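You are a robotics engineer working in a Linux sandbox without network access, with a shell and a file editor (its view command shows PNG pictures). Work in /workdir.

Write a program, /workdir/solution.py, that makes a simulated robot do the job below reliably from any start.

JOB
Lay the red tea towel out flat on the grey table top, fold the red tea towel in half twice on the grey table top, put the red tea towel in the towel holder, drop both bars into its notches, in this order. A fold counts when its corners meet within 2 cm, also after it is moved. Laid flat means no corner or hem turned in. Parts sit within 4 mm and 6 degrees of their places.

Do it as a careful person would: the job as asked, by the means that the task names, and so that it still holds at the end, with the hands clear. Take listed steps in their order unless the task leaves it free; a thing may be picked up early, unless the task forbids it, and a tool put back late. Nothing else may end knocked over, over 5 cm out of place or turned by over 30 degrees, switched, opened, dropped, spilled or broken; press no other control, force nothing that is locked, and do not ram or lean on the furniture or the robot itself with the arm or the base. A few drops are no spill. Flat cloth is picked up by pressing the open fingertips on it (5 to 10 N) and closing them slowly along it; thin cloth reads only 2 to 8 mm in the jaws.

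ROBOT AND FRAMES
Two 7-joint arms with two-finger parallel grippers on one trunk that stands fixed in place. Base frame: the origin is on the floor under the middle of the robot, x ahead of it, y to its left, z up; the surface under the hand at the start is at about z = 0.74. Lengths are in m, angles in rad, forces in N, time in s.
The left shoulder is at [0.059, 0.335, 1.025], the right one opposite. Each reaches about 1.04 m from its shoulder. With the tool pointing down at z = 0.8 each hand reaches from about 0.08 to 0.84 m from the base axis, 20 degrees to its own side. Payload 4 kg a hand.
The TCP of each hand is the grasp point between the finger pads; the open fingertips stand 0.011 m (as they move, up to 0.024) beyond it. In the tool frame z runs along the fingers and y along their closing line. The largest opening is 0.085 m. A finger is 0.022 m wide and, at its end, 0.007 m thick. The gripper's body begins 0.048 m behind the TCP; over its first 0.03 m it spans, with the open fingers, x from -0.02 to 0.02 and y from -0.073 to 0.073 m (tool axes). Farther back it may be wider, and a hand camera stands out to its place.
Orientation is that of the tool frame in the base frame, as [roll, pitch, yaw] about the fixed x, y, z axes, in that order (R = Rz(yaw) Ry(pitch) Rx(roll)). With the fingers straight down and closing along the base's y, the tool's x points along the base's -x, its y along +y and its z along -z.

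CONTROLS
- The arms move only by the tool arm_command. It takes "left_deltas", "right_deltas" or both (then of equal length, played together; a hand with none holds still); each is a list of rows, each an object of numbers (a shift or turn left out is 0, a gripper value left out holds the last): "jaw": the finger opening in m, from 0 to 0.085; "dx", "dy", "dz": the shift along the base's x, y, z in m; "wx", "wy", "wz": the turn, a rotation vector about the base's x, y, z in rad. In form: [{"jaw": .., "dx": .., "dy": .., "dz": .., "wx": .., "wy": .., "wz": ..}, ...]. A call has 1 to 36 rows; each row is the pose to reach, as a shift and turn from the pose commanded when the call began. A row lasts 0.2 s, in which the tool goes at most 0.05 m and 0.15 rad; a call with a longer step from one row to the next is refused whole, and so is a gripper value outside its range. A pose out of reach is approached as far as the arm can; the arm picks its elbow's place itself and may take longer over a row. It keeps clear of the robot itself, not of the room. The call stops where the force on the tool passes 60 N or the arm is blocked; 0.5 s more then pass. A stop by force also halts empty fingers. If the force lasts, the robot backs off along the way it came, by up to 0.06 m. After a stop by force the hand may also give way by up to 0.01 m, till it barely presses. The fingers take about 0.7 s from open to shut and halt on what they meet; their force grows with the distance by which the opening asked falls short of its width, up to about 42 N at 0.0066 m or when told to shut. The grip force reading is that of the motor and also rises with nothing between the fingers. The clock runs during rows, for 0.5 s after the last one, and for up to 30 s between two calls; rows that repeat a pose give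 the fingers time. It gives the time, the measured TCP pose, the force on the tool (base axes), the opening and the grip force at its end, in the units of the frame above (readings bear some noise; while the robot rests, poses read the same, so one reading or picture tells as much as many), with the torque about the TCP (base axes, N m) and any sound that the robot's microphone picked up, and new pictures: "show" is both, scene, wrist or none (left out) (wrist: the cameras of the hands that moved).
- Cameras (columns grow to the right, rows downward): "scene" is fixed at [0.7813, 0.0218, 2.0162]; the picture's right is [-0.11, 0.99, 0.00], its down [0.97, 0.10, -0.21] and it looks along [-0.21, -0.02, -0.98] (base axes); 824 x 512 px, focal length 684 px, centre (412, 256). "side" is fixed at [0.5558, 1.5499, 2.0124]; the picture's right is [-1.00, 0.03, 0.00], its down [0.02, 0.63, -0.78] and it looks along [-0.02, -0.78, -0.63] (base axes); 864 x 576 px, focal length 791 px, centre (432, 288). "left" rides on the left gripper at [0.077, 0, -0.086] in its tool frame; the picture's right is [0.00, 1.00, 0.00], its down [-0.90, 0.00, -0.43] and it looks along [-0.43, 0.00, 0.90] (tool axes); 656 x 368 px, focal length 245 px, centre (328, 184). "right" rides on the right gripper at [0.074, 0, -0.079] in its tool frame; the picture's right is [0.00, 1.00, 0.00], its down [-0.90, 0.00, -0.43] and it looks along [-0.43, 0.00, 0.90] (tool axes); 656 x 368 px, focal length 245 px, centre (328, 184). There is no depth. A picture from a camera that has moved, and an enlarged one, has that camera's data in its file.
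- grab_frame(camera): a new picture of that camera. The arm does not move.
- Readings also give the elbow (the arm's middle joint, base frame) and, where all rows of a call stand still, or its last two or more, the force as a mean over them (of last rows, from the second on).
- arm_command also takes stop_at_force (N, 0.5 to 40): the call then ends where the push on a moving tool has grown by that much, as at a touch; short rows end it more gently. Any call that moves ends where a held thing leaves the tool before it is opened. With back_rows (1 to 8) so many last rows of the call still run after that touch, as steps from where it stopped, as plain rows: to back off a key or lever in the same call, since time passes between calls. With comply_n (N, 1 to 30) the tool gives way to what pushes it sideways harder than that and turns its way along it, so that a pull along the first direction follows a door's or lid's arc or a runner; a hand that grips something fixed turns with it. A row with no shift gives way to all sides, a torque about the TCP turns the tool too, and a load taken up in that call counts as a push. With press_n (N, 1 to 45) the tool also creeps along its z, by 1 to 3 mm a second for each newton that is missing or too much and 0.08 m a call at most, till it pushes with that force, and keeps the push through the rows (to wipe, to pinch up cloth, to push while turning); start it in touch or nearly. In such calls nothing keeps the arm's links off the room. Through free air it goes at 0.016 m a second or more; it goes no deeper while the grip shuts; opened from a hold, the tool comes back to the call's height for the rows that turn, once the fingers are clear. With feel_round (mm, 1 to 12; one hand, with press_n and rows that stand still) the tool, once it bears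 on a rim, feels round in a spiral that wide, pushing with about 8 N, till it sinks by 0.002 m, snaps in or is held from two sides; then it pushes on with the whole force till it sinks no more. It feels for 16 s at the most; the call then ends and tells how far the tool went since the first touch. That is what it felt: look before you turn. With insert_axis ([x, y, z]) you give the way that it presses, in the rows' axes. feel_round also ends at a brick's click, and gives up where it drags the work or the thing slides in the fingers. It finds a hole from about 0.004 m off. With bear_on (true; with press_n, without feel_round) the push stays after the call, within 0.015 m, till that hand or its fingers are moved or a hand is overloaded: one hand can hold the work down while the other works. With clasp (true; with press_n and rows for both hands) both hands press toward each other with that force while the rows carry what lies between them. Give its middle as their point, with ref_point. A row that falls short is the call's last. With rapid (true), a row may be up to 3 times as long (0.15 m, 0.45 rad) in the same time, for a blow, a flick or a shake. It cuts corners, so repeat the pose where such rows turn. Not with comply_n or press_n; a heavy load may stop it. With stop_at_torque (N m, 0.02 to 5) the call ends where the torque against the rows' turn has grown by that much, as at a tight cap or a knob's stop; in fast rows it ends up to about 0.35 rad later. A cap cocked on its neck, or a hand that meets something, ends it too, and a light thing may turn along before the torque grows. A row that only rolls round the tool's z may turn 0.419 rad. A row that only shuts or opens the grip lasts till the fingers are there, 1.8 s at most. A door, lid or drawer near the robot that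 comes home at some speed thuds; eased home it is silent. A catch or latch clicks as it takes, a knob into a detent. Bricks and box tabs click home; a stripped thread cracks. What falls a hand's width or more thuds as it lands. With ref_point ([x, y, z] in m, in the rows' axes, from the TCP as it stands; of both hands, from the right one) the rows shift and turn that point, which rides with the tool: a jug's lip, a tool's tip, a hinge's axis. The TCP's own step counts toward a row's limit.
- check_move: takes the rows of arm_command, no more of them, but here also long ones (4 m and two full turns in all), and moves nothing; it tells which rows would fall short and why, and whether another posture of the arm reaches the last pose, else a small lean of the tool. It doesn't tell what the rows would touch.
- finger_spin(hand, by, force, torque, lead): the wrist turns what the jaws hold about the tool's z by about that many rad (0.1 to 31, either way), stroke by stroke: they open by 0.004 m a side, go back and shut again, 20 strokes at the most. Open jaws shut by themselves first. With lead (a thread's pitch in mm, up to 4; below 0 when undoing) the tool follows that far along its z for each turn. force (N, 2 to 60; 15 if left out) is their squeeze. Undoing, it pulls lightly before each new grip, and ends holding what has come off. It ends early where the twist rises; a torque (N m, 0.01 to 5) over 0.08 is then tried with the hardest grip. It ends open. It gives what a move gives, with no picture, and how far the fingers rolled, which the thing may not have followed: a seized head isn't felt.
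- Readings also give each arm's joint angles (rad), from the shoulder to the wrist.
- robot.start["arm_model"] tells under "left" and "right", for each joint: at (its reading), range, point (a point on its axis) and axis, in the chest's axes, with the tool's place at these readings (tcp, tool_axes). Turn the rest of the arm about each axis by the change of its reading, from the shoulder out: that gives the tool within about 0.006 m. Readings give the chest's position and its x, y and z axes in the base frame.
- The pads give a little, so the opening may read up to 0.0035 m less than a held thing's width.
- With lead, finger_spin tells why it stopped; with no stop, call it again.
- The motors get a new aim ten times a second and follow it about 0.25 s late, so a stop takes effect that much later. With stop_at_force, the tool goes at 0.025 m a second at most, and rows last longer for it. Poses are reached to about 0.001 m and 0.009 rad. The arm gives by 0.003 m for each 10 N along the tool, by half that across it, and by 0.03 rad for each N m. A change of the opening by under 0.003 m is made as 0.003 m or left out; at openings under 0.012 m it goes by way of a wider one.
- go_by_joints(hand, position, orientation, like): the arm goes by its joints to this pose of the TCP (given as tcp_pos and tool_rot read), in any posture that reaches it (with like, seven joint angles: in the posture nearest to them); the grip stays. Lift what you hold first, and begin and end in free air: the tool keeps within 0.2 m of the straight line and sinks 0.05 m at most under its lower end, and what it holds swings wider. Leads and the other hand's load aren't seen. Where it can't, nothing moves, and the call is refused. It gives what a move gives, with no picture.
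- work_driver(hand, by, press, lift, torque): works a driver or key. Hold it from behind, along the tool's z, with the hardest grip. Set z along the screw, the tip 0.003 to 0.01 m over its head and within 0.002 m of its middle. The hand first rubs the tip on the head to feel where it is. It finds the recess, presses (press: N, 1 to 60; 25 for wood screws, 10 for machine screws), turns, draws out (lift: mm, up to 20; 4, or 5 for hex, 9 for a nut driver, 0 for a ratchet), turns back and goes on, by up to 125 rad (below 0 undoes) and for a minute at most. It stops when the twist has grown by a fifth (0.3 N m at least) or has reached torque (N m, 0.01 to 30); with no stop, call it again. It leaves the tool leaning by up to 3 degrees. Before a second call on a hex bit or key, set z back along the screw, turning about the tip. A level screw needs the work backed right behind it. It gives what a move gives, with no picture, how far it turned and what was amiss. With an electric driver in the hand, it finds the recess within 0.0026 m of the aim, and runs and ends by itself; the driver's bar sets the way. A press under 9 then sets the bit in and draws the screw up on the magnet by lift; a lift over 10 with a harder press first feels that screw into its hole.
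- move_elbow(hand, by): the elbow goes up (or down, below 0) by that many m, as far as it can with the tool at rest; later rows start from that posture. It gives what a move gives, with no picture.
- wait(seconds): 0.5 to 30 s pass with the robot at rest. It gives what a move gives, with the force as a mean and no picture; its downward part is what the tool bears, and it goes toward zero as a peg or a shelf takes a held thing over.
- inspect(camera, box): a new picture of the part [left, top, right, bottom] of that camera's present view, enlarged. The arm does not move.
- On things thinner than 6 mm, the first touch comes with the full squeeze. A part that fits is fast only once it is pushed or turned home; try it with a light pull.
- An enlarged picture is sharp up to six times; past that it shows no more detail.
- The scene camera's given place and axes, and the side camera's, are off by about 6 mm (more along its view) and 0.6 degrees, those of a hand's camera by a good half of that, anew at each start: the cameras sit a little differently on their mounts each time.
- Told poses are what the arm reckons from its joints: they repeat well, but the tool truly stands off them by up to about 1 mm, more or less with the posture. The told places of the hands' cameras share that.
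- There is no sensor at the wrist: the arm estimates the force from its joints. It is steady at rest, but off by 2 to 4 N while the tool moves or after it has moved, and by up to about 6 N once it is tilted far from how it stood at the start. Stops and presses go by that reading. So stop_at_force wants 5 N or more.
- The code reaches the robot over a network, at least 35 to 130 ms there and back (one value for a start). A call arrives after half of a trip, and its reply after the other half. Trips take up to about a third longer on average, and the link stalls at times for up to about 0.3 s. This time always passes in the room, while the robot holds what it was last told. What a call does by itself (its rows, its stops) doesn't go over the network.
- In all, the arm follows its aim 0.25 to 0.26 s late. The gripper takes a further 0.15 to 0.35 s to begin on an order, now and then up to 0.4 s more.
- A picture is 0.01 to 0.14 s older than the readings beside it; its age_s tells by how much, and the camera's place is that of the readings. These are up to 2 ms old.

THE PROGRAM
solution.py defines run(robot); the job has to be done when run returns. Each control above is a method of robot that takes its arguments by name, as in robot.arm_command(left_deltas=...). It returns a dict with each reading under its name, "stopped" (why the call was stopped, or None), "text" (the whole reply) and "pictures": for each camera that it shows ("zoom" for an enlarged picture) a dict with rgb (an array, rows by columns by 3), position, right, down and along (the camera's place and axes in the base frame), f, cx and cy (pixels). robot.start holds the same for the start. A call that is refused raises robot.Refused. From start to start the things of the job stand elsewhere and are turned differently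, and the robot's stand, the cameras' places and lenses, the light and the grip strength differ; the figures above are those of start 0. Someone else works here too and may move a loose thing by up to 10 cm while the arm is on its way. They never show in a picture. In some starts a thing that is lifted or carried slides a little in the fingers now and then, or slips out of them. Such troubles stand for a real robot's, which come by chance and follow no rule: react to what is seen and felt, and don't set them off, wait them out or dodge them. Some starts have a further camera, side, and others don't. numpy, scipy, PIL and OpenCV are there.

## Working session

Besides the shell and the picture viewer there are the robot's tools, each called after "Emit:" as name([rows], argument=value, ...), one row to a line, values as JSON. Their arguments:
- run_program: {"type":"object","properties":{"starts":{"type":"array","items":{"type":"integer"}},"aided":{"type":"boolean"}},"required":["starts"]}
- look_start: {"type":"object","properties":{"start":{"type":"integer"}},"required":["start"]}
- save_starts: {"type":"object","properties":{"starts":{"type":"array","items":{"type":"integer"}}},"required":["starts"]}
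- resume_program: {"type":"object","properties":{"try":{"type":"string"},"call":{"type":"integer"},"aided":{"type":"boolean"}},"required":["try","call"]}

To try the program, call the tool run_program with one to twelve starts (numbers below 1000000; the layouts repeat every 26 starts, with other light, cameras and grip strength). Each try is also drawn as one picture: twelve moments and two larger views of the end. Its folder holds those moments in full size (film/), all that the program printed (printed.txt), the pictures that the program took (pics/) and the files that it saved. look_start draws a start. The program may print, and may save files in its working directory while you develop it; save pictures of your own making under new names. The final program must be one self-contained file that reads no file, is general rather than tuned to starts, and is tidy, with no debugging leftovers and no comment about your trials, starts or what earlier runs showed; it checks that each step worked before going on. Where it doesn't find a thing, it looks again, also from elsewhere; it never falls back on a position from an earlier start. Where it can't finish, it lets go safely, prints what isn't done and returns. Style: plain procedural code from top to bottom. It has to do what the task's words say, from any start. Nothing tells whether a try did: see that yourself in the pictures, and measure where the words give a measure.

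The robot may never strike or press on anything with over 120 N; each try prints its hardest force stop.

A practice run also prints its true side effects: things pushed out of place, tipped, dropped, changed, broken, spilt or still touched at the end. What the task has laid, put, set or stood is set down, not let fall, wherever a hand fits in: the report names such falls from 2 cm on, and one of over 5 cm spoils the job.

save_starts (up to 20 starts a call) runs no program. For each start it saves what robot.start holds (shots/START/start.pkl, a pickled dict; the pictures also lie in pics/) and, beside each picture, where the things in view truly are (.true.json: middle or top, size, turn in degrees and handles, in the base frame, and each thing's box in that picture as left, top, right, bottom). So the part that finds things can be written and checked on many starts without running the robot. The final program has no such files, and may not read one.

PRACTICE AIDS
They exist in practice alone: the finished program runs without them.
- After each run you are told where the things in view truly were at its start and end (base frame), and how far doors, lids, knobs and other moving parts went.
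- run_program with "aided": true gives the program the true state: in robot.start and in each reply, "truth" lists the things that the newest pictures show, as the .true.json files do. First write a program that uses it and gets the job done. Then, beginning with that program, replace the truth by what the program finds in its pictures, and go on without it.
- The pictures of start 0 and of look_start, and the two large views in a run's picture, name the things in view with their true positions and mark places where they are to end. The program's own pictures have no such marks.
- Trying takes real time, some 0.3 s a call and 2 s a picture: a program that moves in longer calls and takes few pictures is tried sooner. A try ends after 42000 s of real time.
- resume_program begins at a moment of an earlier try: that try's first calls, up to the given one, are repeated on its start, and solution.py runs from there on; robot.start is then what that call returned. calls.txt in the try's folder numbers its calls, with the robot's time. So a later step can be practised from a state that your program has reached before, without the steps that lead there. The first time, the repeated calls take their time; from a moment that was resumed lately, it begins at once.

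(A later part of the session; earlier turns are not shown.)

Emit:
run_program(starts=[5,13,9,11,7,14,0,1,4,6,17,18], aided=true)

```text
start 5: the program ran to its end; ended at 174 s after 97 calls; force stops 0; side effects: none; picture: runs/079_start5/film.png
truly, at the start (base frame, m): red tea towel middle [0.52, 0.228, 0.767], its own corners [[0.498, 0.309, 0.741], [0.44, 0.201, 0.742], [0.504, 0.187, 0.786], [0.647, 0.336, 0.749]], 17% lying open; grey table top top [0.678, 0.026, 0.74], turned -90.0 degrees; towel holder top [0.618, -0.274, 0.748], turned -90.0 degrees; dark wooden bar middle [0.394, -0.242, 0.751], turned 178.0 degrees; dark wooden bar middle [0.445, -0.279, 0.751], turned 179.0 degrees; towel holder middle [0.618, -0.274, 0.77], turned -90.0 degrees
truly, at the end (base frame, m): red tea towel middle [0.52, 0.228, 0.767], its own corners [[0.498, 0.309, 0.741], [0.44, 0.201, 0.742], [0.504, 0.187, 0.786], [0.647, 0.336, 0.749]], 17% lying open; grey table top top [0.678, 0.026, 0.74], turned -90.0 degrees; towel holder top [0.618, -0.274, 0.748], turned -90.0 degrees; dark wooden bar middle [0.616, -0.343, 0.793], turned 90.0 degrees; dark wooden bar middle [0.445, -0.279, 0.751], turned 179.0 degrees; towel holder middle [0.618, -0.274, 0.77], turned -90.0 degrees
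Not done: dropping the bars into their notches (the bars are not both in their notches).

start 13: the program crashed; ended at 63 s after 31 calls; force stops 0; side effects: none; picture: runs/079_start13/film.png
truly, at the start (base frame, m): red tea towel middle [0.476, 0.128, 0.765], its own corners [[0.43, 0.209, 0.746], [0.386, 0.098, 0.741], [0.46, 0.003, 0.782], [0.596, 0.232, 0.741]], 19% lying open; grey table top top [0.628, -0.024, 0.74], turned -90.0 degrees; towel holder top [0.568, -0.324, 0.748], turned -90.0 degrees; dark wooden bar middle [0.334, -0.237, 0.751], turned 6.0 degrees; dark wooden bar middle [0.403, -0.319, 0.751], turned -180.0 degrees; towel holder middle [0.568, -0.324, 0.77], turned -90.0 degrees
truly, at the end (base frame, m): red tea towel middle [0.476, 0.128, 0.765], its own corners [[0.43, 0.209, 0.746], [0.386, 0.098, 0.741], [0.46, 0.003, 0.782], [0.596, 0.232, 0.741]], 19% lying open; grey table top top [0.628, -0.024, 0.74], turned -90.0 degrees; towel holder top [0.568, -0.324, 0.748], turned -90.0 degrees; dark wooden bar middle [0.569, -0.394, 0.793], turned 90.0 degrees; dark wooden bar middle [0.403, -0.319, 0.751], turned -180.0 degrees; towel holder middle [0.568, -0.324, 0.77], turned -90.0 degrees; tap handle middle [0.478, 0.724, 0.892], turned -90.0 degrees; scrap dish middle [0.393, 0.584, 0.751], turned -90.0 degrees; ribbed cover nut middle [0.518, 0.724, 0.852], turned -90.0 degrees; scaled cartridge middle [0.466, 0.869, 0.774], turned -90.0 degrees
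Traceback (most recent call last):
  File "solution.py", line 1890, in run
    try: _run(robot)
         ~~~~^^^^^^^
  File "solution.py", line 1760, in run
    steps[0][0]()
    ~~~~~~~~~~~^^
  File "solution.py", line 1642, in drop_bars
    line = max(free, key=lambda line: lies_on(bars[0], line) - any(lies_on(bar, line) for bar in bars[1:]))
  File "solution.py", line 1642, in <lambda>
    line = max(free, key=lambda line: lies_on(bars[0], line) - any(lies_on(bar, line) for bar in bars[1:]))
                                      ~~~~~~~~~~~~~~~~~~~~~~~^~~~~~~~~~~~~~~~~~~~~~~~~~~~~~~~~~~~~~~~~~~~~
TypeError: numpy boolean subtract, the `-` operator, is not supported, use the bitwise_xor, the `^` operator, or the logical_xor function instead.

start 9: the program ran to its end; ended at 200 s after 124 calls; force stops 0; side effects: none; picture: runs/079_start9/film.png
truly, at the start (base frame, m): red tea towel middle [0.598, -0.181, 0.764], its own corners [[0.535, -0.102, 0.742], [0.479, -0.191, 0.741], [0.603, -0.205, 0.793], [0.741, -0.143, 0.741]], 18% lying open; grey table top top [0.728, -0.324, 0.74], turned -90.0 degrees; towel holder top [0.668, -0.624, 0.748], turned -90.0 degrees; dark wooden bar middle [0.426, -0.622, 0.751], turned -179.0 degrees; dark wooden bar middle [0.494, -0.623, 0.751], turned -176.0 degrees; towel holder middle [0.668, -0.624, 0.77], turned -90.0 degrees
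truly, at the end (base frame, m): red tea towel middle [0.598, -0.181, 0.764], its own corners [[0.535, -0.102, 0.742], [0.479, -0.191, 0.741], [0.603, -0.205, 0.793], [0.741, -0.143, 0.741]], 18% lying open; grey table top top [0.728, -0.324, 0.74], turned -90.0 degrees; towel holder top [0.668, -0.624, 0.748], turned -90.0 degrees; dark wooden bar middle [0.451, -0.692, 0.751], turned -179.0 degrees; dark wooden bar middle [0.668, -0.694, 0.793], turned -90.0 degrees; scrap dish middle [0.493, 0.284, 0.751], turned -90.0 degrees; tap handle middle [0.579, 0.424, 0.892], turned -90.0 degrees; towel holder middle [0.668, -0.624, 0.77], turned -90.0 degrees; ribbed cover nut middle [0.618, 0.424, 0.852], turned -90.0 degrees

start 11: the program crashed; ended at 67 s after 32 calls; force stops 0; side effects: none; picture: runs/079_start11/film.png
truly, at the start (base frame, m): red tea towel middle [0.568, -0.104, 0.767], its own corners [[0.526, -0.025, 0.742], [0.468, -0.141, 0.744], [0.629, -0.243, 0.741], [0.663, 0.013, 0.741]], 20% lying open; grey table top top [0.678, -0.324, 0.74], turned -90.0 degrees; towel holder top [0.618, -0.624, 0.748], turned -90.0 degrees; dark wooden bar middle [0.376, -0.602, 0.751], turned 172.0 degrees; dark wooden bar middle [0.454, -0.64, 0.751], turned -178.0 degrees; towel holder middle [0.618, -0.624, 0.77], turned -90.0 degrees
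truly, at the end (base frame, m): red tea towel middle [0.568, -0.104, 0.767], its own corners [[0.526, -0.025, 0.742], [0.468, -0.141, 0.744], [0.629, -0.243, 0.741], [0.663, 0.013, 0.741]], 20% lying open; grey table top top [0.678, -0.324, 0.74], turned -90.0 degrees; towel holder top [0.618, -0.624, 0.748], turned -90.0 degrees; dark wooden bar middle [0.616, -0.694, 0.793], turned 90.0 degrees; dark wooden bar middle [0.454, -0.64, 0.751], turned -178.0 degrees; towel holder middle [0.618, -0.624, 0.77], turned -90.0 degrees; scrap dish middle [0.443, 0.284, 0.751], turned -90.0 degrees; tap handle middle [0.529, 0.424, 0.892], turned -90.0 degrees; ribbed cover nut middle [0.568, 0.424, 0.852], turned -90.0 degrees
Traceback (most recent call last):
  File "solution.py", line 1890, in run
    try: _run(robot)
         ~~~~^^^^^^^
  File "solution.py", line 1760, in run
    steps[0][0]()
    ~~~~~~~~~~~^^
  File "solution.py", line 1642, in drop_bars
    line = max(free, key=lambda line: lies_on(bars[0], line) - any(lies_on(bar, line) for bar in bars[1:]))
  File "solution.py", line 1642, in <lambda>
    line = max(free, key=lambda line: lies_on(bars[0], line) - any(lies_on(bar, line) for bar in bars[1:]))
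                                      ~~~~~~~~~~~~~~~~~~~~~~~^~~~~~~~~~~~~~~~~~~~~~~~~~~~~~~~~~~~~~~~~~~~~
TypeError: numpy boolean subtract, the `-` operator, is not supported, use the bitwise_xor, the `^` operator, or the logical_xor function instead.

start 7: the program ran to its end; ended at 202 s after 115 calls; force stops 0; side effects: none; picture: runs/079_start7/film.png
truly, at the start (base frame, m): red tea towel middle [0.447, -0.008, 0.765], its own corners [[0.405, 0.076, 0.741], [0.352, -0.029, 0.741], [0.446, -0.041, 0.786], [0.6, 0.091, 0.743]], 21% lying open; grey table top top [0.578, -0.174, 0.74], turned -90.0 degrees; towel holder top [0.518, -0.474, 0.748], turned -90.0 degrees; dark wooden bar middle [0.271, -0.492, 0.751], turned -179.0 degrees; dark wooden bar middle [0.327, -0.404, 0.751], turned -176.0 degrees; towel holder middle [0.518, -0.474, 0.77], turned -90.0 degrees
truly, at the end (base frame, m): red tea towel middle [0.447, -0.008, 0.765], its own corners [[0.405, 0.076, 0.741], [0.352, -0.029, 0.741], [0.446, -0.041, 0.786], [0.6, 0.091, 0.743]], 21% lying open; grey table top top [0.578, -0.174, 0.74], turned -90.0 degrees; towel holder top [0.518, -0.474, 0.748], turned -90.0 degrees; dark wooden bar middle [0.301, -0.55, 0.753], turned -146.0 degrees; dark wooden bar middle [0.327, -0.404, 0.751], turned -176.0 degrees; tap handle middle [0.428, 0.574, 0.892], turned -90.0 degrees; ribbed cover nut middle [0.468, 0.574, 0.852], turned -90.0 degrees; scrap dish middle [0.343, 0.434, 0.751], turned -90.0 degrees; towel holder middle [0.518, -0.474, 0.77], turned -90.0 degrees; scaled cartridge middle [0.416, 0.719, 0.774], turned -90.0 degrees

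start 14: the program ran to its end; ended at 202 s after 128 calls; force stops 0; side effects: none; picture: runs/079_start14/film.png
truly, at the start (base frame, m): red tea towel middle [0.596, 0.083, 0.766], its own corners [[0.569, 0.173, 0.743], [0.493, 0.073, 0.748], [0.56, 0.077, 0.801], [0.763, 0.145, 0.742]], 18% lying open; grey table top top [0.728, -0.024, 0.74], turned -90.0 degrees; towel holder top [0.668, -0.324, 0.748], turned -90.0 degrees; dark wooden bar middle [0.418, -0.329, 0.751], turned 176.0 degrees; dark wooden bar middle [0.501, -0.328, 0.751], turned -176.0 degrees; towel holder middle [0.668, -0.324, 0.77], turned -90.0 degrees
truly, at the end (base frame, m): red tea towel middle [0.596, 0.083, 0.766], its own corners [[0.569, 0.173, 0.743], [0.493, 0.073, 0.748], [0.56, 0.077, 0.801], [0.763, 0.145, 0.742]], 18% lying open; grey table top top [0.728, -0.024, 0.74], turned -90.0 degrees; towel holder top [0.668, -0.324, 0.748], turned -90.0 degrees; dark wooden bar middle [0.561, -0.324, 0.774], turned -180.0 degrees; dark wooden bar middle [0.501, -0.328, 0.751], turned -176.0 degrees; towel holder middle [0.668, -0.324, 0.77], turned -90.0 degrees; scrap dish middle [0.493, 0.584, 0.751], turned -90.0 degrees; tap handle middle [0.579, 0.724, 0.892], turned -90.0 degrees; ribbed cover nut middle [0.618, 0.724, 0.852], turned -90.0 degrees

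start 0: the program ran to its end; ended at 200 s after 148 calls; force stops 0; side effects: none; picture: runs/079_start0/film.png
truly, at the start (base frame, m): red tea towel middle [0.424, 0.136, 0.764], its own corners [[0.403, 0.217, 0.745], [0.323, 0.13, 0.741], [0.355, 0.019, 0.758], [0.584, 0.217, 0.746]], 20% lying open; grey table top top [0.578, 0.026, 0.74], turned -90.0 degrees; towel holder top [0.518, -0.274, 0.748], turned -90.0 degrees; dark wooden bar middle [0.284, -0.263, 0.751], turned -5.0 degrees; dark wooden bar middle [0.341, -0.274, 0.751], turned -180.0 degrees; towel holder middle [0.518, -0.274, 0.77], turned -90.0 degrees
truly, at the end (base frame, m): red tea towel middle [0.424, 0.136, 0.764], its own corners [[0.403, 0.217, 0.745], [0.323, 0.13, 0.741], [0.355, 0.019, 0.758], [0.584, 0.217, 0.746]], 20% lying open; grey table top top [0.578, 0.026, 0.74], turned -90.0 degrees; towel holder top [0.518, -0.274, 0.748], turned -90.0 degrees; dark wooden bar middle [0.577, -0.308, 0.802], turned 90.0 degrees; dark wooden bar middle [0.519, -0.343, 0.793], turned -90.0 degrees; tap handle middle [0.428, 0.774, 0.892], turned -90.0 degrees; scrap dish middle [0.343, 0.634, 0.751], turned -90.0 degrees; ribbed cover nut middle [0.468, 0.774, 0.852], turned -90.0 degrees; towel holder middle [0.518, -0.274, 0.77], turned -90.0 degrees

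start 1: the program crashed; ended at 75 s after 39 calls; force stops 0; side effects: none; picture: runs/079_start1/film.png
truly, at the start (base frame, m): red tea towel middle [0.559, -0.349, 0.765], its own corners [[0.542, -0.246, 0.746], [0.435, -0.323, 0.741], [0.511, -0.495, 0.741], [0.708, -0.268, 0.741]], 22% lying open; grey table top top [0.678, -0.424, 0.74], turned -90.0 degrees; towel holder top [0.618, -0.724, 0.748], turned -90.0 degrees; dark wooden bar middle [0.386, -0.74, 0.751], turned -4.0 degrees; dark wooden bar middle [0.456, -0.742, 0.751], turned -179.0 degrees; scrap dish middle [0.443, 0.184, 0.751], turned -90.0 degrees; tap handle middle [0.528, 0.324, 0.892], turned -90.0 degrees; ribbed cover nut middle [0.568, 0.324, 0.852], turned -90.0 degrees
truly, at the end (base frame, m): red tea towel middle [0.559, -0.349, 0.765], its own corners [[0.542, -0.246, 0.746], [0.435, -0.323, 0.741], [0.511, -0.495, 0.741], [0.708, -0.268, 0.741]], 22% lying open; grey table top top [0.678, -0.424, 0.74], turned -90.0 degrees; towel holder top [0.618, -0.724, 0.748], turned -90.0 degrees; dark wooden bar middle [0.583, -0.786, 0.787], turned -81.0 degrees; dark wooden bar middle [0.456, -0.742, 0.751], turned -179.0 degrees; towel holder middle [0.618, -0.724, 0.77], turned -90.0 degrees; scrap dish middle [0.443, 0.184, 0.751], turned -90.0 degrees; tap handle middle [0.528, 0.324, 0.892], turned -90.0 degrees; ribbed cover nut middle [0.568, 0.324, 0.852], turned -90.0 degrees
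Traceback (most recent call last):
  File "solution.py", line 1890, in run
    try: _run(robot)
         ~~~~^^^^^^^
  File "solution.py", line 1760, in run
    steps[0][0]()
    ~~~~~~~~~~~^^
  File "solution.py", line 1642, in drop_bars
    line = max(free, key=lambda line: lies_on(bars[0], line) - any(lies_on(bar, line) for bar in bars[1:]))
  File "solution.py", line 1642, in <lambda>
    line = max(free, key=lambda line: lies_on(bars[0], line) - any(lies_on(bar, line) for bar in bars[1:]))
                                      ~~~~~~~~~~~~~~~~~~~~~~~^~~~~~~~~~~~~~~~~~~~~~~~~~~~~~~~~~~~~~~~~~~~~
TypeError: numpy boolean subtract, the `-` operator, is not supported, use the bitwise_xor, the `^` operator, or the logical_xor function instead.

start 4: the program ran to its end; ended at 112 s after 51 calls; force stops 0; side effects: none; picture: runs/079_start4/film.png
truly, at the start (base frame, m): red tea towel middle [0.515, -0.192, 0.768], its own corners [[0.454, -0.115, 0.741], [0.408, -0.239, 0.741], [0.56, -0.327, 0.751], [0.623, -0.097, 0.741]], 20% lying open; grey table top top [0.578, -0.374, 0.74], turned -90.0 degrees; towel holder top [0.518, -0.674, 0.748], turned -90.0 degrees; dark wooden bar middle [0.274, -0.641, 0.751], turned -178.0 degrees; dark wooden bar middle [0.334, -0.633, 0.751], turned 176.0 degrees; towel holder middle [0.518, -0.674, 0.77], turned -90.0 degrees; scrap dish middle [0.343, 0.234, 0.751], turned -90.0 degrees; tap handle middle [0.429, 0.374, 0.892], turned -90.0 degrees
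truly, at the end (base frame, m): 
The towel lies folded in the holder, and both bars sit in their notches.

start 6: the program crashed; ended at 58 s after 30 calls; force stops 0; side effects: none; picture: runs/079_start6/film.png
truly, at the start (base frame, m): red tea towel middle [0.636, 0.251, 0.766], its own corners [[0.661, 0.335, 0.741], [0.558, 0.281, 0.747], [0.553, 0.113, 0.741], [0.783, 0.217, 0.741]], 21% lying open; grey table top top [0.778, 0.026, 0.74], turned -90.0 degrees; towel holder top [0.718, -0.274, 0.748], turned -90.0 degrees; dark wooden bar middle [0.495, -0.264, 0.751], turned -179.0 degrees; dark wooden bar middle [0.554, -0.252, 0.751], turned -178.0 degrees; towel holder middle [0.718, -0.274, 0.77], turned -90.0 degrees
truly, at the end (base frame, m): red tea towel middle [0.636, 0.251, 0.766], its own corners [[0.661, 0.335, 0.741], [0.558, 0.281, 0.747], [0.553, 0.113, 0.741], [0.783, 0.217, 0.741]], 21% lying open; grey table top top [0.778, 0.026, 0.74], turned -90.0 degrees; towel holder top [0.718, -0.274, 0.748], turned -90.0 degrees; dark wooden bar middle [0.718, -0.344, 0.793], turned -90.0 degrees; dark wooden bar middle [0.554, -0.252, 0.751], turned -178.0 degrees; towel holder middle [0.718, -0.274, 0.77], turned -90.0 degrees; scrap dish middle [0.543, 0.634, 0.751], turned -90.0 degrees; tap handle middle [0.629, 0.774, 0.892], turned -90.0 degrees; ribbed cover nut middle [0.668, 0.774, 0.852], turned -90.0 degrees
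Traceback (most recent call last):
  File "solution.py", line 1890, in run
    try: _run(robot)
         ~~~~^^^^^^^
  File "solution.py", line 1760, in run
    steps[0][0]()
    ~~~~~~~~~~~^^
  File "solution.py", line 1642, in drop_bars
    line = max(free, key=lambda line: lies_on(bars[0], line) - any(lies_on(bar, line) for bar in bars[1:]))
  File "solution.py", line 1642, in <lambda>
    line = max(free, key=lambda line: lies_on(bars[0], line) - any(lies_on(bar, line) for bar in bars[1:]))
                                      ~~~~~~~~~~~~~~~~~~~~~~~^~~~~~~~~~~~~~~~~~~~~~~~~~~~~~~~~~~~~~~~~~~~~
TypeError: numpy boolean subtract, the `-` operator, is not supported, use the bitwise_xor, the `^` operator, or the logical_xor function instead.

start 17: the program ran to its end; ended at 201 s after 111 calls; force stops 0; side effects: none; picture: runs/079_start17/film.png
truly, at the start (base frame, m): red tea towel middle [0.435, -0.152, 0.767], its own corners [[0.461, -0.068, 0.741], [0.341, -0.132, 0.742], [0.411, -0.191, 0.796], [0.617, -0.113, 0.742]], 20% lying open; grey table top top [0.578, -0.274, 0.74], turned -90.0 degrees; towel holder top [0.518, -0.574, 0.748], turned -90.0 degrees; dark wooden bar middle [0.266, -0.495, 0.751], turned -179.0 degrees; dark wooden bar middle [0.32, -0.611, 0.751], turned 176.0 degrees; towel holder middle [0.518, -0.574, 0.77], turned -90.0 degrees
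truly, at the end (base frame, m): red tea towel middle [0.435, -0.152, 0.767], its own corners [[0.461, -0.068, 0.741], [0.341, -0.132, 0.742], [0.411, -0.191, 0.796], [0.617, -0.113, 0.742]], 20% lying open; grey table top top [0.578, -0.274, 0.74], turned -90.0 degrees; towel holder top [0.518, -0.574, 0.748], turned -90.0 degrees; dark wooden bar middle [0.516, -0.644, 0.793], turned -90.0 degrees; dark wooden bar middle [0.483, -0.518, 0.77], turned -180.0 degrees; tap handle middle [0.428, 0.474, 0.892], turned -90.0 degrees; ribbed cover nut middle [0.468, 0.474, 0.852], turned -90.0 degrees; scrap dish middle [0.343, 0.334, 0.751], turned -90.0 degrees; towel holder middle [0.518, -0.574, 0.77], turned -90.0 degrees; scaled cartridge middle [0.416, 0.619, 0.774], turned -90.0 degrees; leaflet middle [0.747, 0.474, 0.873], turned -90.0 degrees

start 18: the program crashed; ended at 81 s after 42 calls; force stops 0; side effects: none; picture: runs/079_start18/film.png
truly, at the start (base frame, m): red tea towel middle [0.668, 0.224, 0.764], its own corners [[0.637, 0.311, 0.741], [0.563, 0.198, 0.741], [0.614, 0.089, 0.749], [0.753, 0.318, 0.746]], 20% lying open; grey table top top [0.778, 0.026, 0.74], turned -90.0 degrees; towel holder top [0.718, -0.274, 0.748], turned -90.0 degrees; dark wooden bar middle [0.472, -0.304, 0.751], turned 178.0 degrees; dark wooden bar middle [0.541, -0.281, 0.751], turned -172.0 degrees
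truly, at the end (base frame, m): red tea towel middle [0.668, 0.224, 0.764], its own corners [[0.637, 0.311, 0.741], [0.563, 0.198, 0.741], [0.614, 0.089, 0.749], [0.753, 0.318, 0.746]], 20% lying open; grey table top top [0.778, 0.026, 0.74], turned -90.0 degrees; towel holder top [0.718, -0.274, 0.748], turned -90.0 degrees; dark wooden bar middle [0.717, -0.344, 0.793], turned 90.0 degrees; dark wooden bar middle [0.541, -0.281, 0.751], turned -172.0 degrees; towel holder middle [0.718, -0.274, 0.77], turned -90.0 degrees; scrap dish middle [0.543, 0.634, 0.751], turned -90.0 degrees; tap handle middle [0.628, 0.774, 0.892], turned -90.0 degrees; ribbed cover nut middle [0.668, 0.774, 0.852], turned -90.0 degrees
Traceback (most recent call last):
  File "solution.py", line 1890, in run
    try: _run(robot)
         ~~~~^^^^^^^
  File "solution.py", line 1760, in run
    steps[0][0]()
    ~~~~~~~~~~~^^
  File "solution.py", line 1642, in drop_bars
    line = max(free, key=lambda line: lies_on(bars[0], line) - any(lies_on(bar, line) for bar in bars[1:]))
  File "solution.py", line 1642, in <lambda>
    line = max(free, key=lambda line: lies_on(bars[0], line) - any(lies_on(bar, line) for bar in bars[1:]))
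                                      ~~~~~~~~~~~~~~~~~~~~~~~^~~~~~~~~~~~~~~~~~~~~~~~~~~~~~~~~~~~~~~~~~~~~
TypeError: numpy boolean subtract, the `-` operator, is not supported, use the bitwise_xor, the `^` operator, or the logical_xor function instead.
```

```bash
cd /workdir; for d in runs/079_*; do echo "== $d"; sed -n '/^zone/,$p' $d/log.txt | grep -E '^(FORCED|again|BARS|TROUBLE|plan|seated |shift|\[end|gaps)' | sed -e 's/ l:.*//' -e 's/^gaps \[[^]]*\]//' | cut -c1-170 | tr '\n' ';' ; echo; done
```

```text
== runs/079_start0
seated [np.False_, np.False_];plan 4.6214 3.1431 0.0 0.3;FORCED 0.75;again: forced;seated [np.False_, np.False_];plan 1.5744 3.1432 0.0 0.0;shift 0.0 high 0.0;seated [True, np.False_];again: no loose bar is seen;seated [True, np.False_];TROUBLE time cap;[end] t=200.1 real=601;;
== runs/079_start1
seated [np.False_, np.False_];plan 4.6381 3.1389 0.0 -0.2;FORCED 0.9;again: forced;seated [np.False_, np.False_];
== runs/079_start11
seated [np.False_, np.False_];plan 4.5775 3.1419 0.0 0.0;shift 0.0 high 0.0008;seated [False, np.False_];
== runs/079_start13
seated [np.False_, np.False_];plan 1.6713 3.145 0.0 0.0;shift 0.0 high 0.0043;seated [False, np.False_];
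== runs/079_start14
seated [np.False_, np.False_];plan 4.6367 3.1376 0.0 0.0;again: the bar is not in the hand;seated [np.False_, np.False_];plan 4.6402 3.138 0.0 0.0;FORCED 0.6;again: forced;seated [np.False_, np.False_];plan 3.8033 3.1383 0.0 -0.5;again: the bar is not in the hand;seated [np.False_, np.False_];plan 3.736 3.1377 0.0 -0.1;again: the bar is not in the hand;seated [np.False_, np.False_];plan 3.768 3.138 0.0 -0.4;again: the bar is not in the hand;seated [np.False_, np.False_];plan 3.543 3.1376 0.0 0.0;again: stopped in row 14 (right hand): the arm was blocked (upper arm on some;seated [np.False_, np.False_];TROUBLE time cap;[end] t=202.1 real=576;;
== runs/079_start17
seated [np.False_, np.False_];plan 1.5851 3.1405 0.0 0.1;shift 0.0 high -0.0003;seated [True, np.False_];plan 4.6416 3.1407 0.0 0.0;FORCED 0.85;again: forced;seated [True, np.False_];plan 3.4351 3.1406 0.0 0.0;again: the bar is not in the hand;seated [True, np.False_];plan 3.3234 3.141 0.0 0.0;again: the bar is not in the hand;seated [True, np.False_];plan 3.404 3.1406 0.0 0.0;again: the bar is not in the hand;seated [True, np.False_];TROUBLE time cap;[end] t=201.2 real=558;;
== runs/079_start18
seated [np.False_, np.False_];plan 4.6849 3.1452 0.0 0.0;again: the fingers met something beside the bar;seated [np.False_, np.False_];plan 4.6827 3.1458 0.0 0.0;FORCED 1.0;again: forced;seated [False, np.False_];
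== runs/079_start4
seated [np.False_, np.False_];plan 1.5998 3.1376 0.0 0.0;shift 0.0 high 0.0001;seated [True, np.False_];plan 4.6361 3.1373 0.0 0.0;FORCED 0.4;again: forced;seated [True, np.False_];plan 3.8214 3.1378 0.0 0.0;shift 0.0 high 0.0084;shift 0.003 high 0.0083;shift -0.003 high 0.001;seated [True, True];BARS;[end] t=112.4 real=338;gaps  [] [];
== runs/079_start5
seated [np.False_, np.False_];plan 4.6817 3.1394 0.0 0.0;shift 0.0 high 0.0001;again: stopped in row 3 (right hand): the arm was blocked; the commanded pose;again: stopped in row 3 (right hand): the arm was blocked (hand on something ;again: stopped in row 3 (right hand): the arm was blocked; the commanded pose;again: stopped in row 3 (right hand): the arm was blocked; the commanded pose;again: stopped in row 3 (right hand): the arm was blocked; the commanded pose;again: stopped in row 3 (right hand): the arm was blocked; the commanded pose;again: stopped in row 3 (right hand): the arm was blocked; the commanded pose;again: stopped in row 3 (right hand): the arm was blocked; the commanded pose;again: stopped in row 3 (right hand): the arm was blocked; the commanded pose;again: stopped in row 4 (right hand): the arm was blocked (forearm on somethi;again: stopped in row 4 (right hand): the arm was blocked (forearm on somethi;TROUBLE the bars are not both in their notches;[end] t=174.4 real=483; [([0.618, -0.274, 0.77], -90.0, 0)] [([0.616, -0.343, 0.793], 90.0, 0), ([0.445, -0.279, 0.751], 179.0, 0)];
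== runs/079_start6
seated [np.False_, np.False_];plan 1.5866 3.143 0.0 0.0;shift 0.0 high 0.001;seated [False, np.False_];
== runs/079_start7
seated [np.False_, np.False_];plan 1.5792 3.145 0.0 0.1;FORCED 0.45;again: forced;seated [np.False_, np.False_];plan 2.2521 3.1446 0.0 0.5;again: the bar is not in the hand;seated [np.False_, np.False_];plan 2.2541 3.1442 0.0 0.5;again: the bar is not in the hand;seated [np.False_, np.False_];plan 2.2532 3.144 0.0 0.5;again: the bar is not in the hand;seated [np.False_, np.False_];plan 2.2516 3.1443 0.0 0.5;again: the bar is not in the hand;seated [np.False_, np.False_];plan 2.2505 3.1443 0.0 0.5;again: the bar is not in the hand;seated [np.False_, np.False_];plan 2.2534 3.1444 0.0 0.5;again: the bar is not in the hand;seated [np.False_, np.False_];TROUBLE time cap;[end] t=201.9 real=557;;
== runs/079_start9
seated [np.False_, np.False_];plan 1.5858 3.1431 0.0 -0.1;again: stopped in row 4 (right hand): the held thing left the tool; the comma;seated [np.False_, np.False_];plan 1.5911 3.1437 0.0 -0.1;again: the fingers met something beside the bar;seated [np.False_, np.False_];plan 1.644 3.1432 0.0 -0.1;shift 0.0 high 0.0022;seated [True, np.False_];again: no loose bar is seen;seated [True, np.False_];TROUBLE time cap;[end] t=200.3 real=563;;
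```

```bash
cd /workdir; mkdir -p keep079; cp -r runs/079_* keep079/; for s in 14 7 17; do echo "== $s"; sed -n '/^zone/,$p' runs/079_start$s/log.txt | grep -vE '^(holder|zone|   +\[\[)' | sed -e 's/l:\[[^r]*r:/r:/' -e 's/real=[0-9]* //' | cut -c1-260 | head -42; done
```

```text
== 14
seated [np.False_, np.False_]
bars at (0.0, 0.0) [[0.512, -0.329, -1.536, 0.02, 0.0], [0.464, -0.285, 1.466, 0.055, 0.0]]
bar [0.5, -0.329, -1.501, 0.0, 0.0] [0.4996, -0.3285, -1.508, -0.0011, 0.0] ('bar', 1.0, 0.00022) [([0.418, -0.329, 0.751], 176.0, 0), ([0.501, -0.328, 0.751], -176.0, 0)]
bar [0.416, -0.333, 1.501, 0.0, 0.0] [0.4167, -0.3297, 1.4951, -0.0008, 0.0] ('bar', 1.0, 0.00022) [([0.418, -0.329, 0.751], 176.0, 0), ([0.501, -0.328, 0.751], -176.0, 0)]
plan 4.6367 3.1376 0.0 0.0
[bar] t=28.9 r:[0.417, -0.329, 0.744] y265 w=0.0 F=[-1.8, -1.2, 0.7]
again: the bar is not in the hand
seated [np.False_, np.False_]
bars at (0.0, 0.0) [[0.524, -0.337, -1.536, 0.042, 0.0], [0.468, -0.289, 1.466, 0.02, 0.0]]
bar [0.5, -0.329, -1.501, 0.0, 0.0] [0.4998, -0.3286, -1.5085, -0.0009, 0.0] ('bar', 1.0, 1e-05) [([0.454, -0.291, 0.751], 176.0, 0), ([0.501, -0.328, 0.751], -176.0, 0)]
bar [0.452, -0.293, 1.501, 0.0, 0.0] [0.4526, -0.2914, 1.4986, -0.0011, -0.0] ('bar', 1.0, 0.0002) [([0.454, -0.291, 0.751], 176.0, 0), ([0.501, -0.328, 0.751], -176.0, 0)]
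plan 4.6402 3.138 0.0 0.0
[bar] t=51.2 r:[0.452, -0.292, 0.744] y266 w=0.0144 F=[-1.7, -1.7, 0.6]
FORCED 0.6
again: forced
seated [np.False_, np.False_]
bars at (0.0, 0.0) [[0.5, -0.329, -1.536, 0.0, 0.0], [0.568, -0.325, 0.489, 0.042, 0.0]]
bar [0.5, -0.329, -1.501, 0.0, 0.0] [0.4998, -0.3286, -1.5095, -0.0008, -0.0] ('bar', 0.91, 5e-05) [([0.561, -0.324, 0.774], -180.0, 87), ([0.501, -0.328, 0.751], -176.0, 0)]
bar [0.556, -0.329, 0.489, 0.042, 0.0] False ('bar', 0.91, 5e-05) [([0.561, -0.324, 0.774], -180.0, 87), ([0.501, -0.328, 0.751], -176.0, 0)]
bar2 False ('bar', 0.91, 5e-05)
bar [0.556, -0.329, 0.489, 0.042, 0.0] False ('bar', 0.91, 5e-05) [([0.561, -0.324, 0.774], -180.0, 87), ([0.501, -0.328, 0.751], -176.0, 0)]
bar2 False ('bar', 0.91, 5e-05)
bar [0.556, -0.329, 0.489, 0.042, 0.0] False ('bar', 0.91, 5e-05) [([0.561, -0.324, 0.774], -180.0, 87), ([0.501, -0.328, 0.751], -176.0, 0)]
bar2 False ('bar', 0.91, 5e-05)
bars at (-0.2, 0.0) [[0.5, -0.329, -1.501, 0.0, 0.0], [0.56, -0.325, 0.524, 0.042, 0.0]]
bar [0.556, -0.329, 0.489, 0.042, 0.0] False ('bar', 0.91, 5e-05) [([0.561, -0.324, 0.774], -180.0, 87), ([0.501, -0.328, 0.751], -176.0, 0)]
bar2 False ('bar', 0.91, 5e-05)
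bar [0.556, -0.329, 0.489, 0.042, 0.0] False ('bar', 0.91, 5e-05) [([0.561, -0.324, 0.774], -180.0, 87), ([0.501, -0.328, 0.751], -176.0, 0)]
bar2 [0.6128, -0.3076, 0.6617, 0.1063, -0.8469] ('bar', 0.38, 0.0003)
plan 3.8033 3.1383 0.0 -0.5
[bar] t=97.1 r:[0.611, -0.308, 0.853] y218 w=0.0 F=[0.9, -2.4, 1.3]
again: the bar is not in the hand
seated [np.False_, np.False_]
bars at (0.0, 0.0) [[0.5, -0.329, -1.536, 0.0, 0.0], [0.568, -0.325, 0.489, 0.042, 0.0]]
bar [0.5, -0.329, -1.501, 0.0, 0.0] [0.5, -0.3287, -1.5082, -0.0009, 0.0] ('bar', 0.93, 3e-05) [([0.561, -0.324, 0.774], -180.0, 87), ([0.501, -0.328, 0.751], -176.0, 0)]
bar [0.56, -0.329, 0.489, 0.042, 0.0] False ('bar', 0.93, 3e-05) [([0.561, -0.324, 0.774], -180.0, 87), ([0.501, -0.328, 0.751], -176.0, 0)]
bar2 False ('bar', 0.93, 3e-05)
bar [0.556, -0.329, 0.489, 0.042, 0.0] False ('bar', 0.93, 3e-05) [([0.561, -0.324, 0.774], -180.0, 87), ([0.501, -0.328, 0.751], -176.0, 0)]
bar2 [0.5953, -0.3102, 0.5944, 0.0597, -0.5645] ('bar', 0.36, 0.00023)
plan 3.736 3.1377 0.0 -0.1
[bar] t=122.0 r:[0.593, -0.311, 0.805] y214 w=0.0 F=[-0.8, -3.3, -1.5]
again: the bar is not in the hand
== 7
seated [np.False_, np.False_]
bars at (0.0, 0.0) [[0.34, -0.399, -1.501, 0.02, 0.0], [0.312, -0.407, -1.536, 0.055, 0.0]]
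bar [0.328, -0.407, -1.501, 0.0, 0.0] [0.3269, -0.4042, -1.4998, -0.0012, -0.0] ('bar', 1.0, 0.00021) [([0.271, -0.492, 0.751], -179.0, 0), ([0.327, -0.404, 0.751], -176.0, 0)]
bar [0.328, -0.407, -1.501, 0.0, 0.0] [0.3276, -0.4036, -1.499, -0.001, 0.0] ('bar', 1.0, 2e-05) [([0.271, -0.492, 0.751], -179.0, 0), ([0.327, -0.404, 0.751], -176.0, 0)]
bars at (-0.2, 0.0) [[0.272, -0.495, 1.571, 0.0, 0.0], [0.328, -0.403, -1.501, 0.0, 0.0]]
bar [0.272, -0.495, 1.571, 0.0, 0.0] [0.2707, -0.4922, 1.5792, -0.0013, 0.0] ('bar', 0.95, 0.00022) [([0.271, -0.492, 0.751], -179.0, 0), ([0.327, -0.404, 0.751], -176.0, 0)]
plan 1.5792 3.145 0.0 0.1
[bar] t=35.1 r:[0.271, -0.492, 0.744] y90 w=0.0144 F=[2.4, -1.4, 2.2]
FORCED 0.45
again: forced
seated [np.False_, np.False_]
bars at (0.0, 0.0) [[0.34, -0.399, -1.501, 0.02, 0.0], [0.344, -0.547, -0.942, 0.055, 0.0]]
bar [0.328, -0.407, -1.501, 0.0, 0.0] [0.3267, -0.4041, -1.5004, -0.0011, 0.0] ('bar', 1.0, 0.00024) [([0.301, -0.55, 0.753], -146.0, 90), ([0.327, -0.404, 0.751], -176.0, 0)]
bar [0.304, -0.551, -0.942, 0.02, 0.0] False ('bar', 1.0, 0.00024) [([0.301, -0.55, 0.753], -146.0, 90), ([0.327, -0.404, 0.751], -176.0, 0)]
bar2 [0.2821, -0.5129, -0.8895, 0.0367, 0.5384] ('bar', 0.41, 0.00014)
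plan 2.2521 3.1446 0.0 0.5
   off right 0.0086  []
[bar] t=61.4 r:[0.283, -0.513, 0.784] y129 w=0.0 F=[1.2, -0.7, 2.2]
again: the bar is not in the hand
seated [np.False_, np.False_]
bars at (0.0, 0.0) [[0.364, -0.427, -1.501, 0.055, 0.0], [0.344, -0.547, -0.942, 0.055, 0.0]]
bar [0.328, -0.407, -1.501, 0.0, 0.0] [0.3268, -0.4043, -1.4975, -0.0014, 0.0] ('bar', 1.0, 0.00022) [([0.301, -0.55, 0.753], -146.0, 90), ([0.327, -0.404, 0.751], -176.0, 0)]
   elbow right -0.74 -0.0841 -0.073 3.0 None
bar [0.304, -0.551, -0.942, 0.02, 0.0] False ('bar', 1.0, 0.00022) [([0.301, -0.55, 0.753], -146.0, 90), ([0.327, -0.404, 0.751], -176.0, 0)]
bar2 [0.2813, -0.512, -0.8875, 0.0391, 0.5583] ('bar', 0.41, 0.0002)
plan 2.2541 3.1442 0.0 0.5
   off right 0.009  []
[bar] t=88.5 r:[0.281, -0.511, 0.786] y129 w=0.0 F=[1.5, 0.2, 1.9]
again: the bar is not in the hand
seated [np.False_, np.False_]
bars at (0.0, 0.0) [[0.364, -0.415, -1.536, 0.055, 0.0], [0.336, -0.535, -0.942, 0.055, 0.0]]
bar [0.328, -0.407, -1.501, 0.0, 0.0] [0.3268, -0.4039, -1.498, -0.0012, 0.0] ('bar', 1.0, 0.00019) [([0.301, -0.55, 0.753], -146.0, 90), ([0.327, -0.404, 0.751], -176.0, 0)]
bar [0.304, -0.551, -0.942, 0.02, 0.0] False ('bar', 1.0, 0.00019) [([0.301, -0.55, 0.753], -146.0, 90), ([0.327, -0.404, 0.751], -176.0, 0)]
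bar2 [0.282, -0.513, -0.8884, 0.036, 0.5399] ('bar', 0.42, 0.00018)
plan 2.2532 3.144 0.0 0.5
   off right 0.0086  []
[bar] t=113.7 r:[0.283, -0.514, 0.783] y129 w=0.0 F=[-1.2, 0.1, 2.1]
again: the bar is not in the hand
seated [np.False_, np.False_]
bars at (0.0, 0.0) [[0.34, -0.399, -1.501, 0.02, 0.0], [0.336, -0.535, -0.942, 0.055, 0.0]]
bar [0.328, -0.407, -1.501, 0.0, 0.0] [0.3266, -0.4041, -1.5001, -0.0011, 0.0] ('bar', 1.0, 0.00026) [([0.301, -0.55, 0.753], -146.0, 90), ([0.327, -0.404, 0.751], -176.0, 0)]
bar [0.304, -0.551, -0.942, 0.02, 0.0] False ('bar', 1.0, 0.00026) [([0.301, -0.55, 0.753], -146.0, 90), ([0.327, -0.404, 0.751], -176.0, 0)]
== 17
   elbow left 0.326 -0.1508 -0.159 2.9 None
seated [np.False_, np.False_]
bars at (0.0, 0.0) [[0.346, -0.6, 1.501, 0.042, 0.0], [0.294, -0.488, -1.536, 0.042, 0.0]]
bar [0.318, -0.612, 1.501, 0.0, 0.0] [0.3181, -0.6112, 1.4995, -0.0005, 0.0] ('bar', 1.0, 0.0002) [([0.266, -0.495, 0.751], -179.0, 0), ([0.32, -0.611, 0.751], 176.0, 0)]
bar [0.266, -0.496, 1.571, 0.0, 0.0] [0.2643, -0.4946, 1.5851, -0.0006, 0.0] ('bar', 1.0, 1e-05) [([0.266, -0.495, 0.751], -179.0, 0), ([0.32, -0.611, 0.751], 176.0, 0)]
plan 1.5851 3.1405 0.0 0.1
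[bar] t=36.6 r:[0.264, -0.494, 0.744] y91 w=0.0145 F=[1.4, -0.4, 1.1]
shift 0.0 high -0.0003
seated? [-0.0017, -0.0008, 0.0062, 0.0, 0.0] ('bar', 0.91, 0.00023)
seated [True, np.False_]
bars at (0.0, 0.0) [[0.51, -0.644, 0.0, 0.042, 0.0], [0.358, -0.592, 1.536, 0.055, 0.0]]
bar [0.318, -0.612, 1.501, 0.0, 0.0] [0.3182, -0.6111, 1.5, -0.0006, 0.0] ('bar', 1.0, 2e-05) [([0.516, -0.644, 0.793], -90.0, 0), ([0.32, -0.611, 0.751], 176.0, 0)]
plan 4.6416 3.1407 0.0 0.0
[bar] t=62.4 r:[0.318, -0.611, 0.743] y266 w=0.0145 F=[0.2, -0.9, 2.9]
FORCED 0.85
again: forced
seated? [-0.0015, -0.0009, 0.0034, -0.0002, 0.0] ('bar', 0.93, 0.0002)
seated [True, np.False_]
bars at (0.0, 0.0) [[0.514, -0.644, 0.0, 0.042, 0.0], [0.49, -0.524, 0.349, 0.055, 0.0]]
bar [0.486, -0.52, 0.349, 0.042, 0.0] False ('bar', 0.93, 0.0002) [([0.516, -0.644, 0.793], -90.0, 0), ([0.483, -0.518, 0.77], -180.0, 89)]
bar2 False ('bar', 0.93, 0.0002)
bar [0.482, -0.52, 0.349, 0.042, 0.0] False ('bar', 0.93, 0.0002) [([0.516, -0.644, 0.793], -90.0, 0), ([0.483, -0.518, 0.77], -180.0, 89)]
bar2 False ('bar', 0.93, 0.0002)
bar [0.482, -0.52, 0.349, 0.042, 0.0] False ('bar', 0.93, 0.0002) [([0.516, -0.644, 0.793], -90.0, 0), ([0.483, -0.518, 0.77], -180.0, 89)]
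bar2 False ('bar', 0.93, 0.0002)
   elbow right 0.476 0.0373 0.063 2.1 None
bars at (-0.2, 0.0) []
bars at None [[0.51, -0.656, 0.0, 0.02, 0.0], [0.486, -0.516, 0.384, 0.042, 0.0]]
bar [0.474, -0.524, 0.349, 0.042, 0.0] False ('bar', 0.93, 0.0002) [([0.516, -0.644, 0.793], -90.0, 0), ([0.483, -0.518, 0.77], -180.0, 89)]
bar2 [0.4379, -0.543, 0.2936, 0.076, 0.6489] ('bar', 0.38, 0.00037)
plan 3.4351 3.1406 0.0 0.0
   elbow right -0.408 0.25 0.227 2.7 None
   elbow right -0.862 -0.7697 -0.785 1.4 None
   elbow right -0.862 -0.0636 -0.07 3.9 None
[bar] t=111.3 r:[0.443, -0.542, 0.82] y197 w=0.0 F=[-0.4, -0.3, 1.3]
again: the bar is not in the hand
seated? [-0.0015, -0.0008, 0.0006, -0.0005, 0.0] ('bar', 0.93, 0.00014)
seated [True, np.False_]
   elbow right 0.756 0.051 0.052 3.0 None
bars at (0.0, 0.0) [[0.514, -0.644, 0.0, 0.042, 0.0], [0.482, -0.524, 0.349, 0.042, 0.0]]
bar [0.474, -0.524, 0.349, 0.042, 0.0] False ('bar', 0.93, 0.00014) [([0.516, -0.644, 0.793], -90.0, 0), ([0.483, -0.518, 0.77], -180.0, 89)]
bar2 [0.4298, -0.5476, 0.1818, 0.0939, 0.7765] ('bar', 0.38, 0.00025)
```

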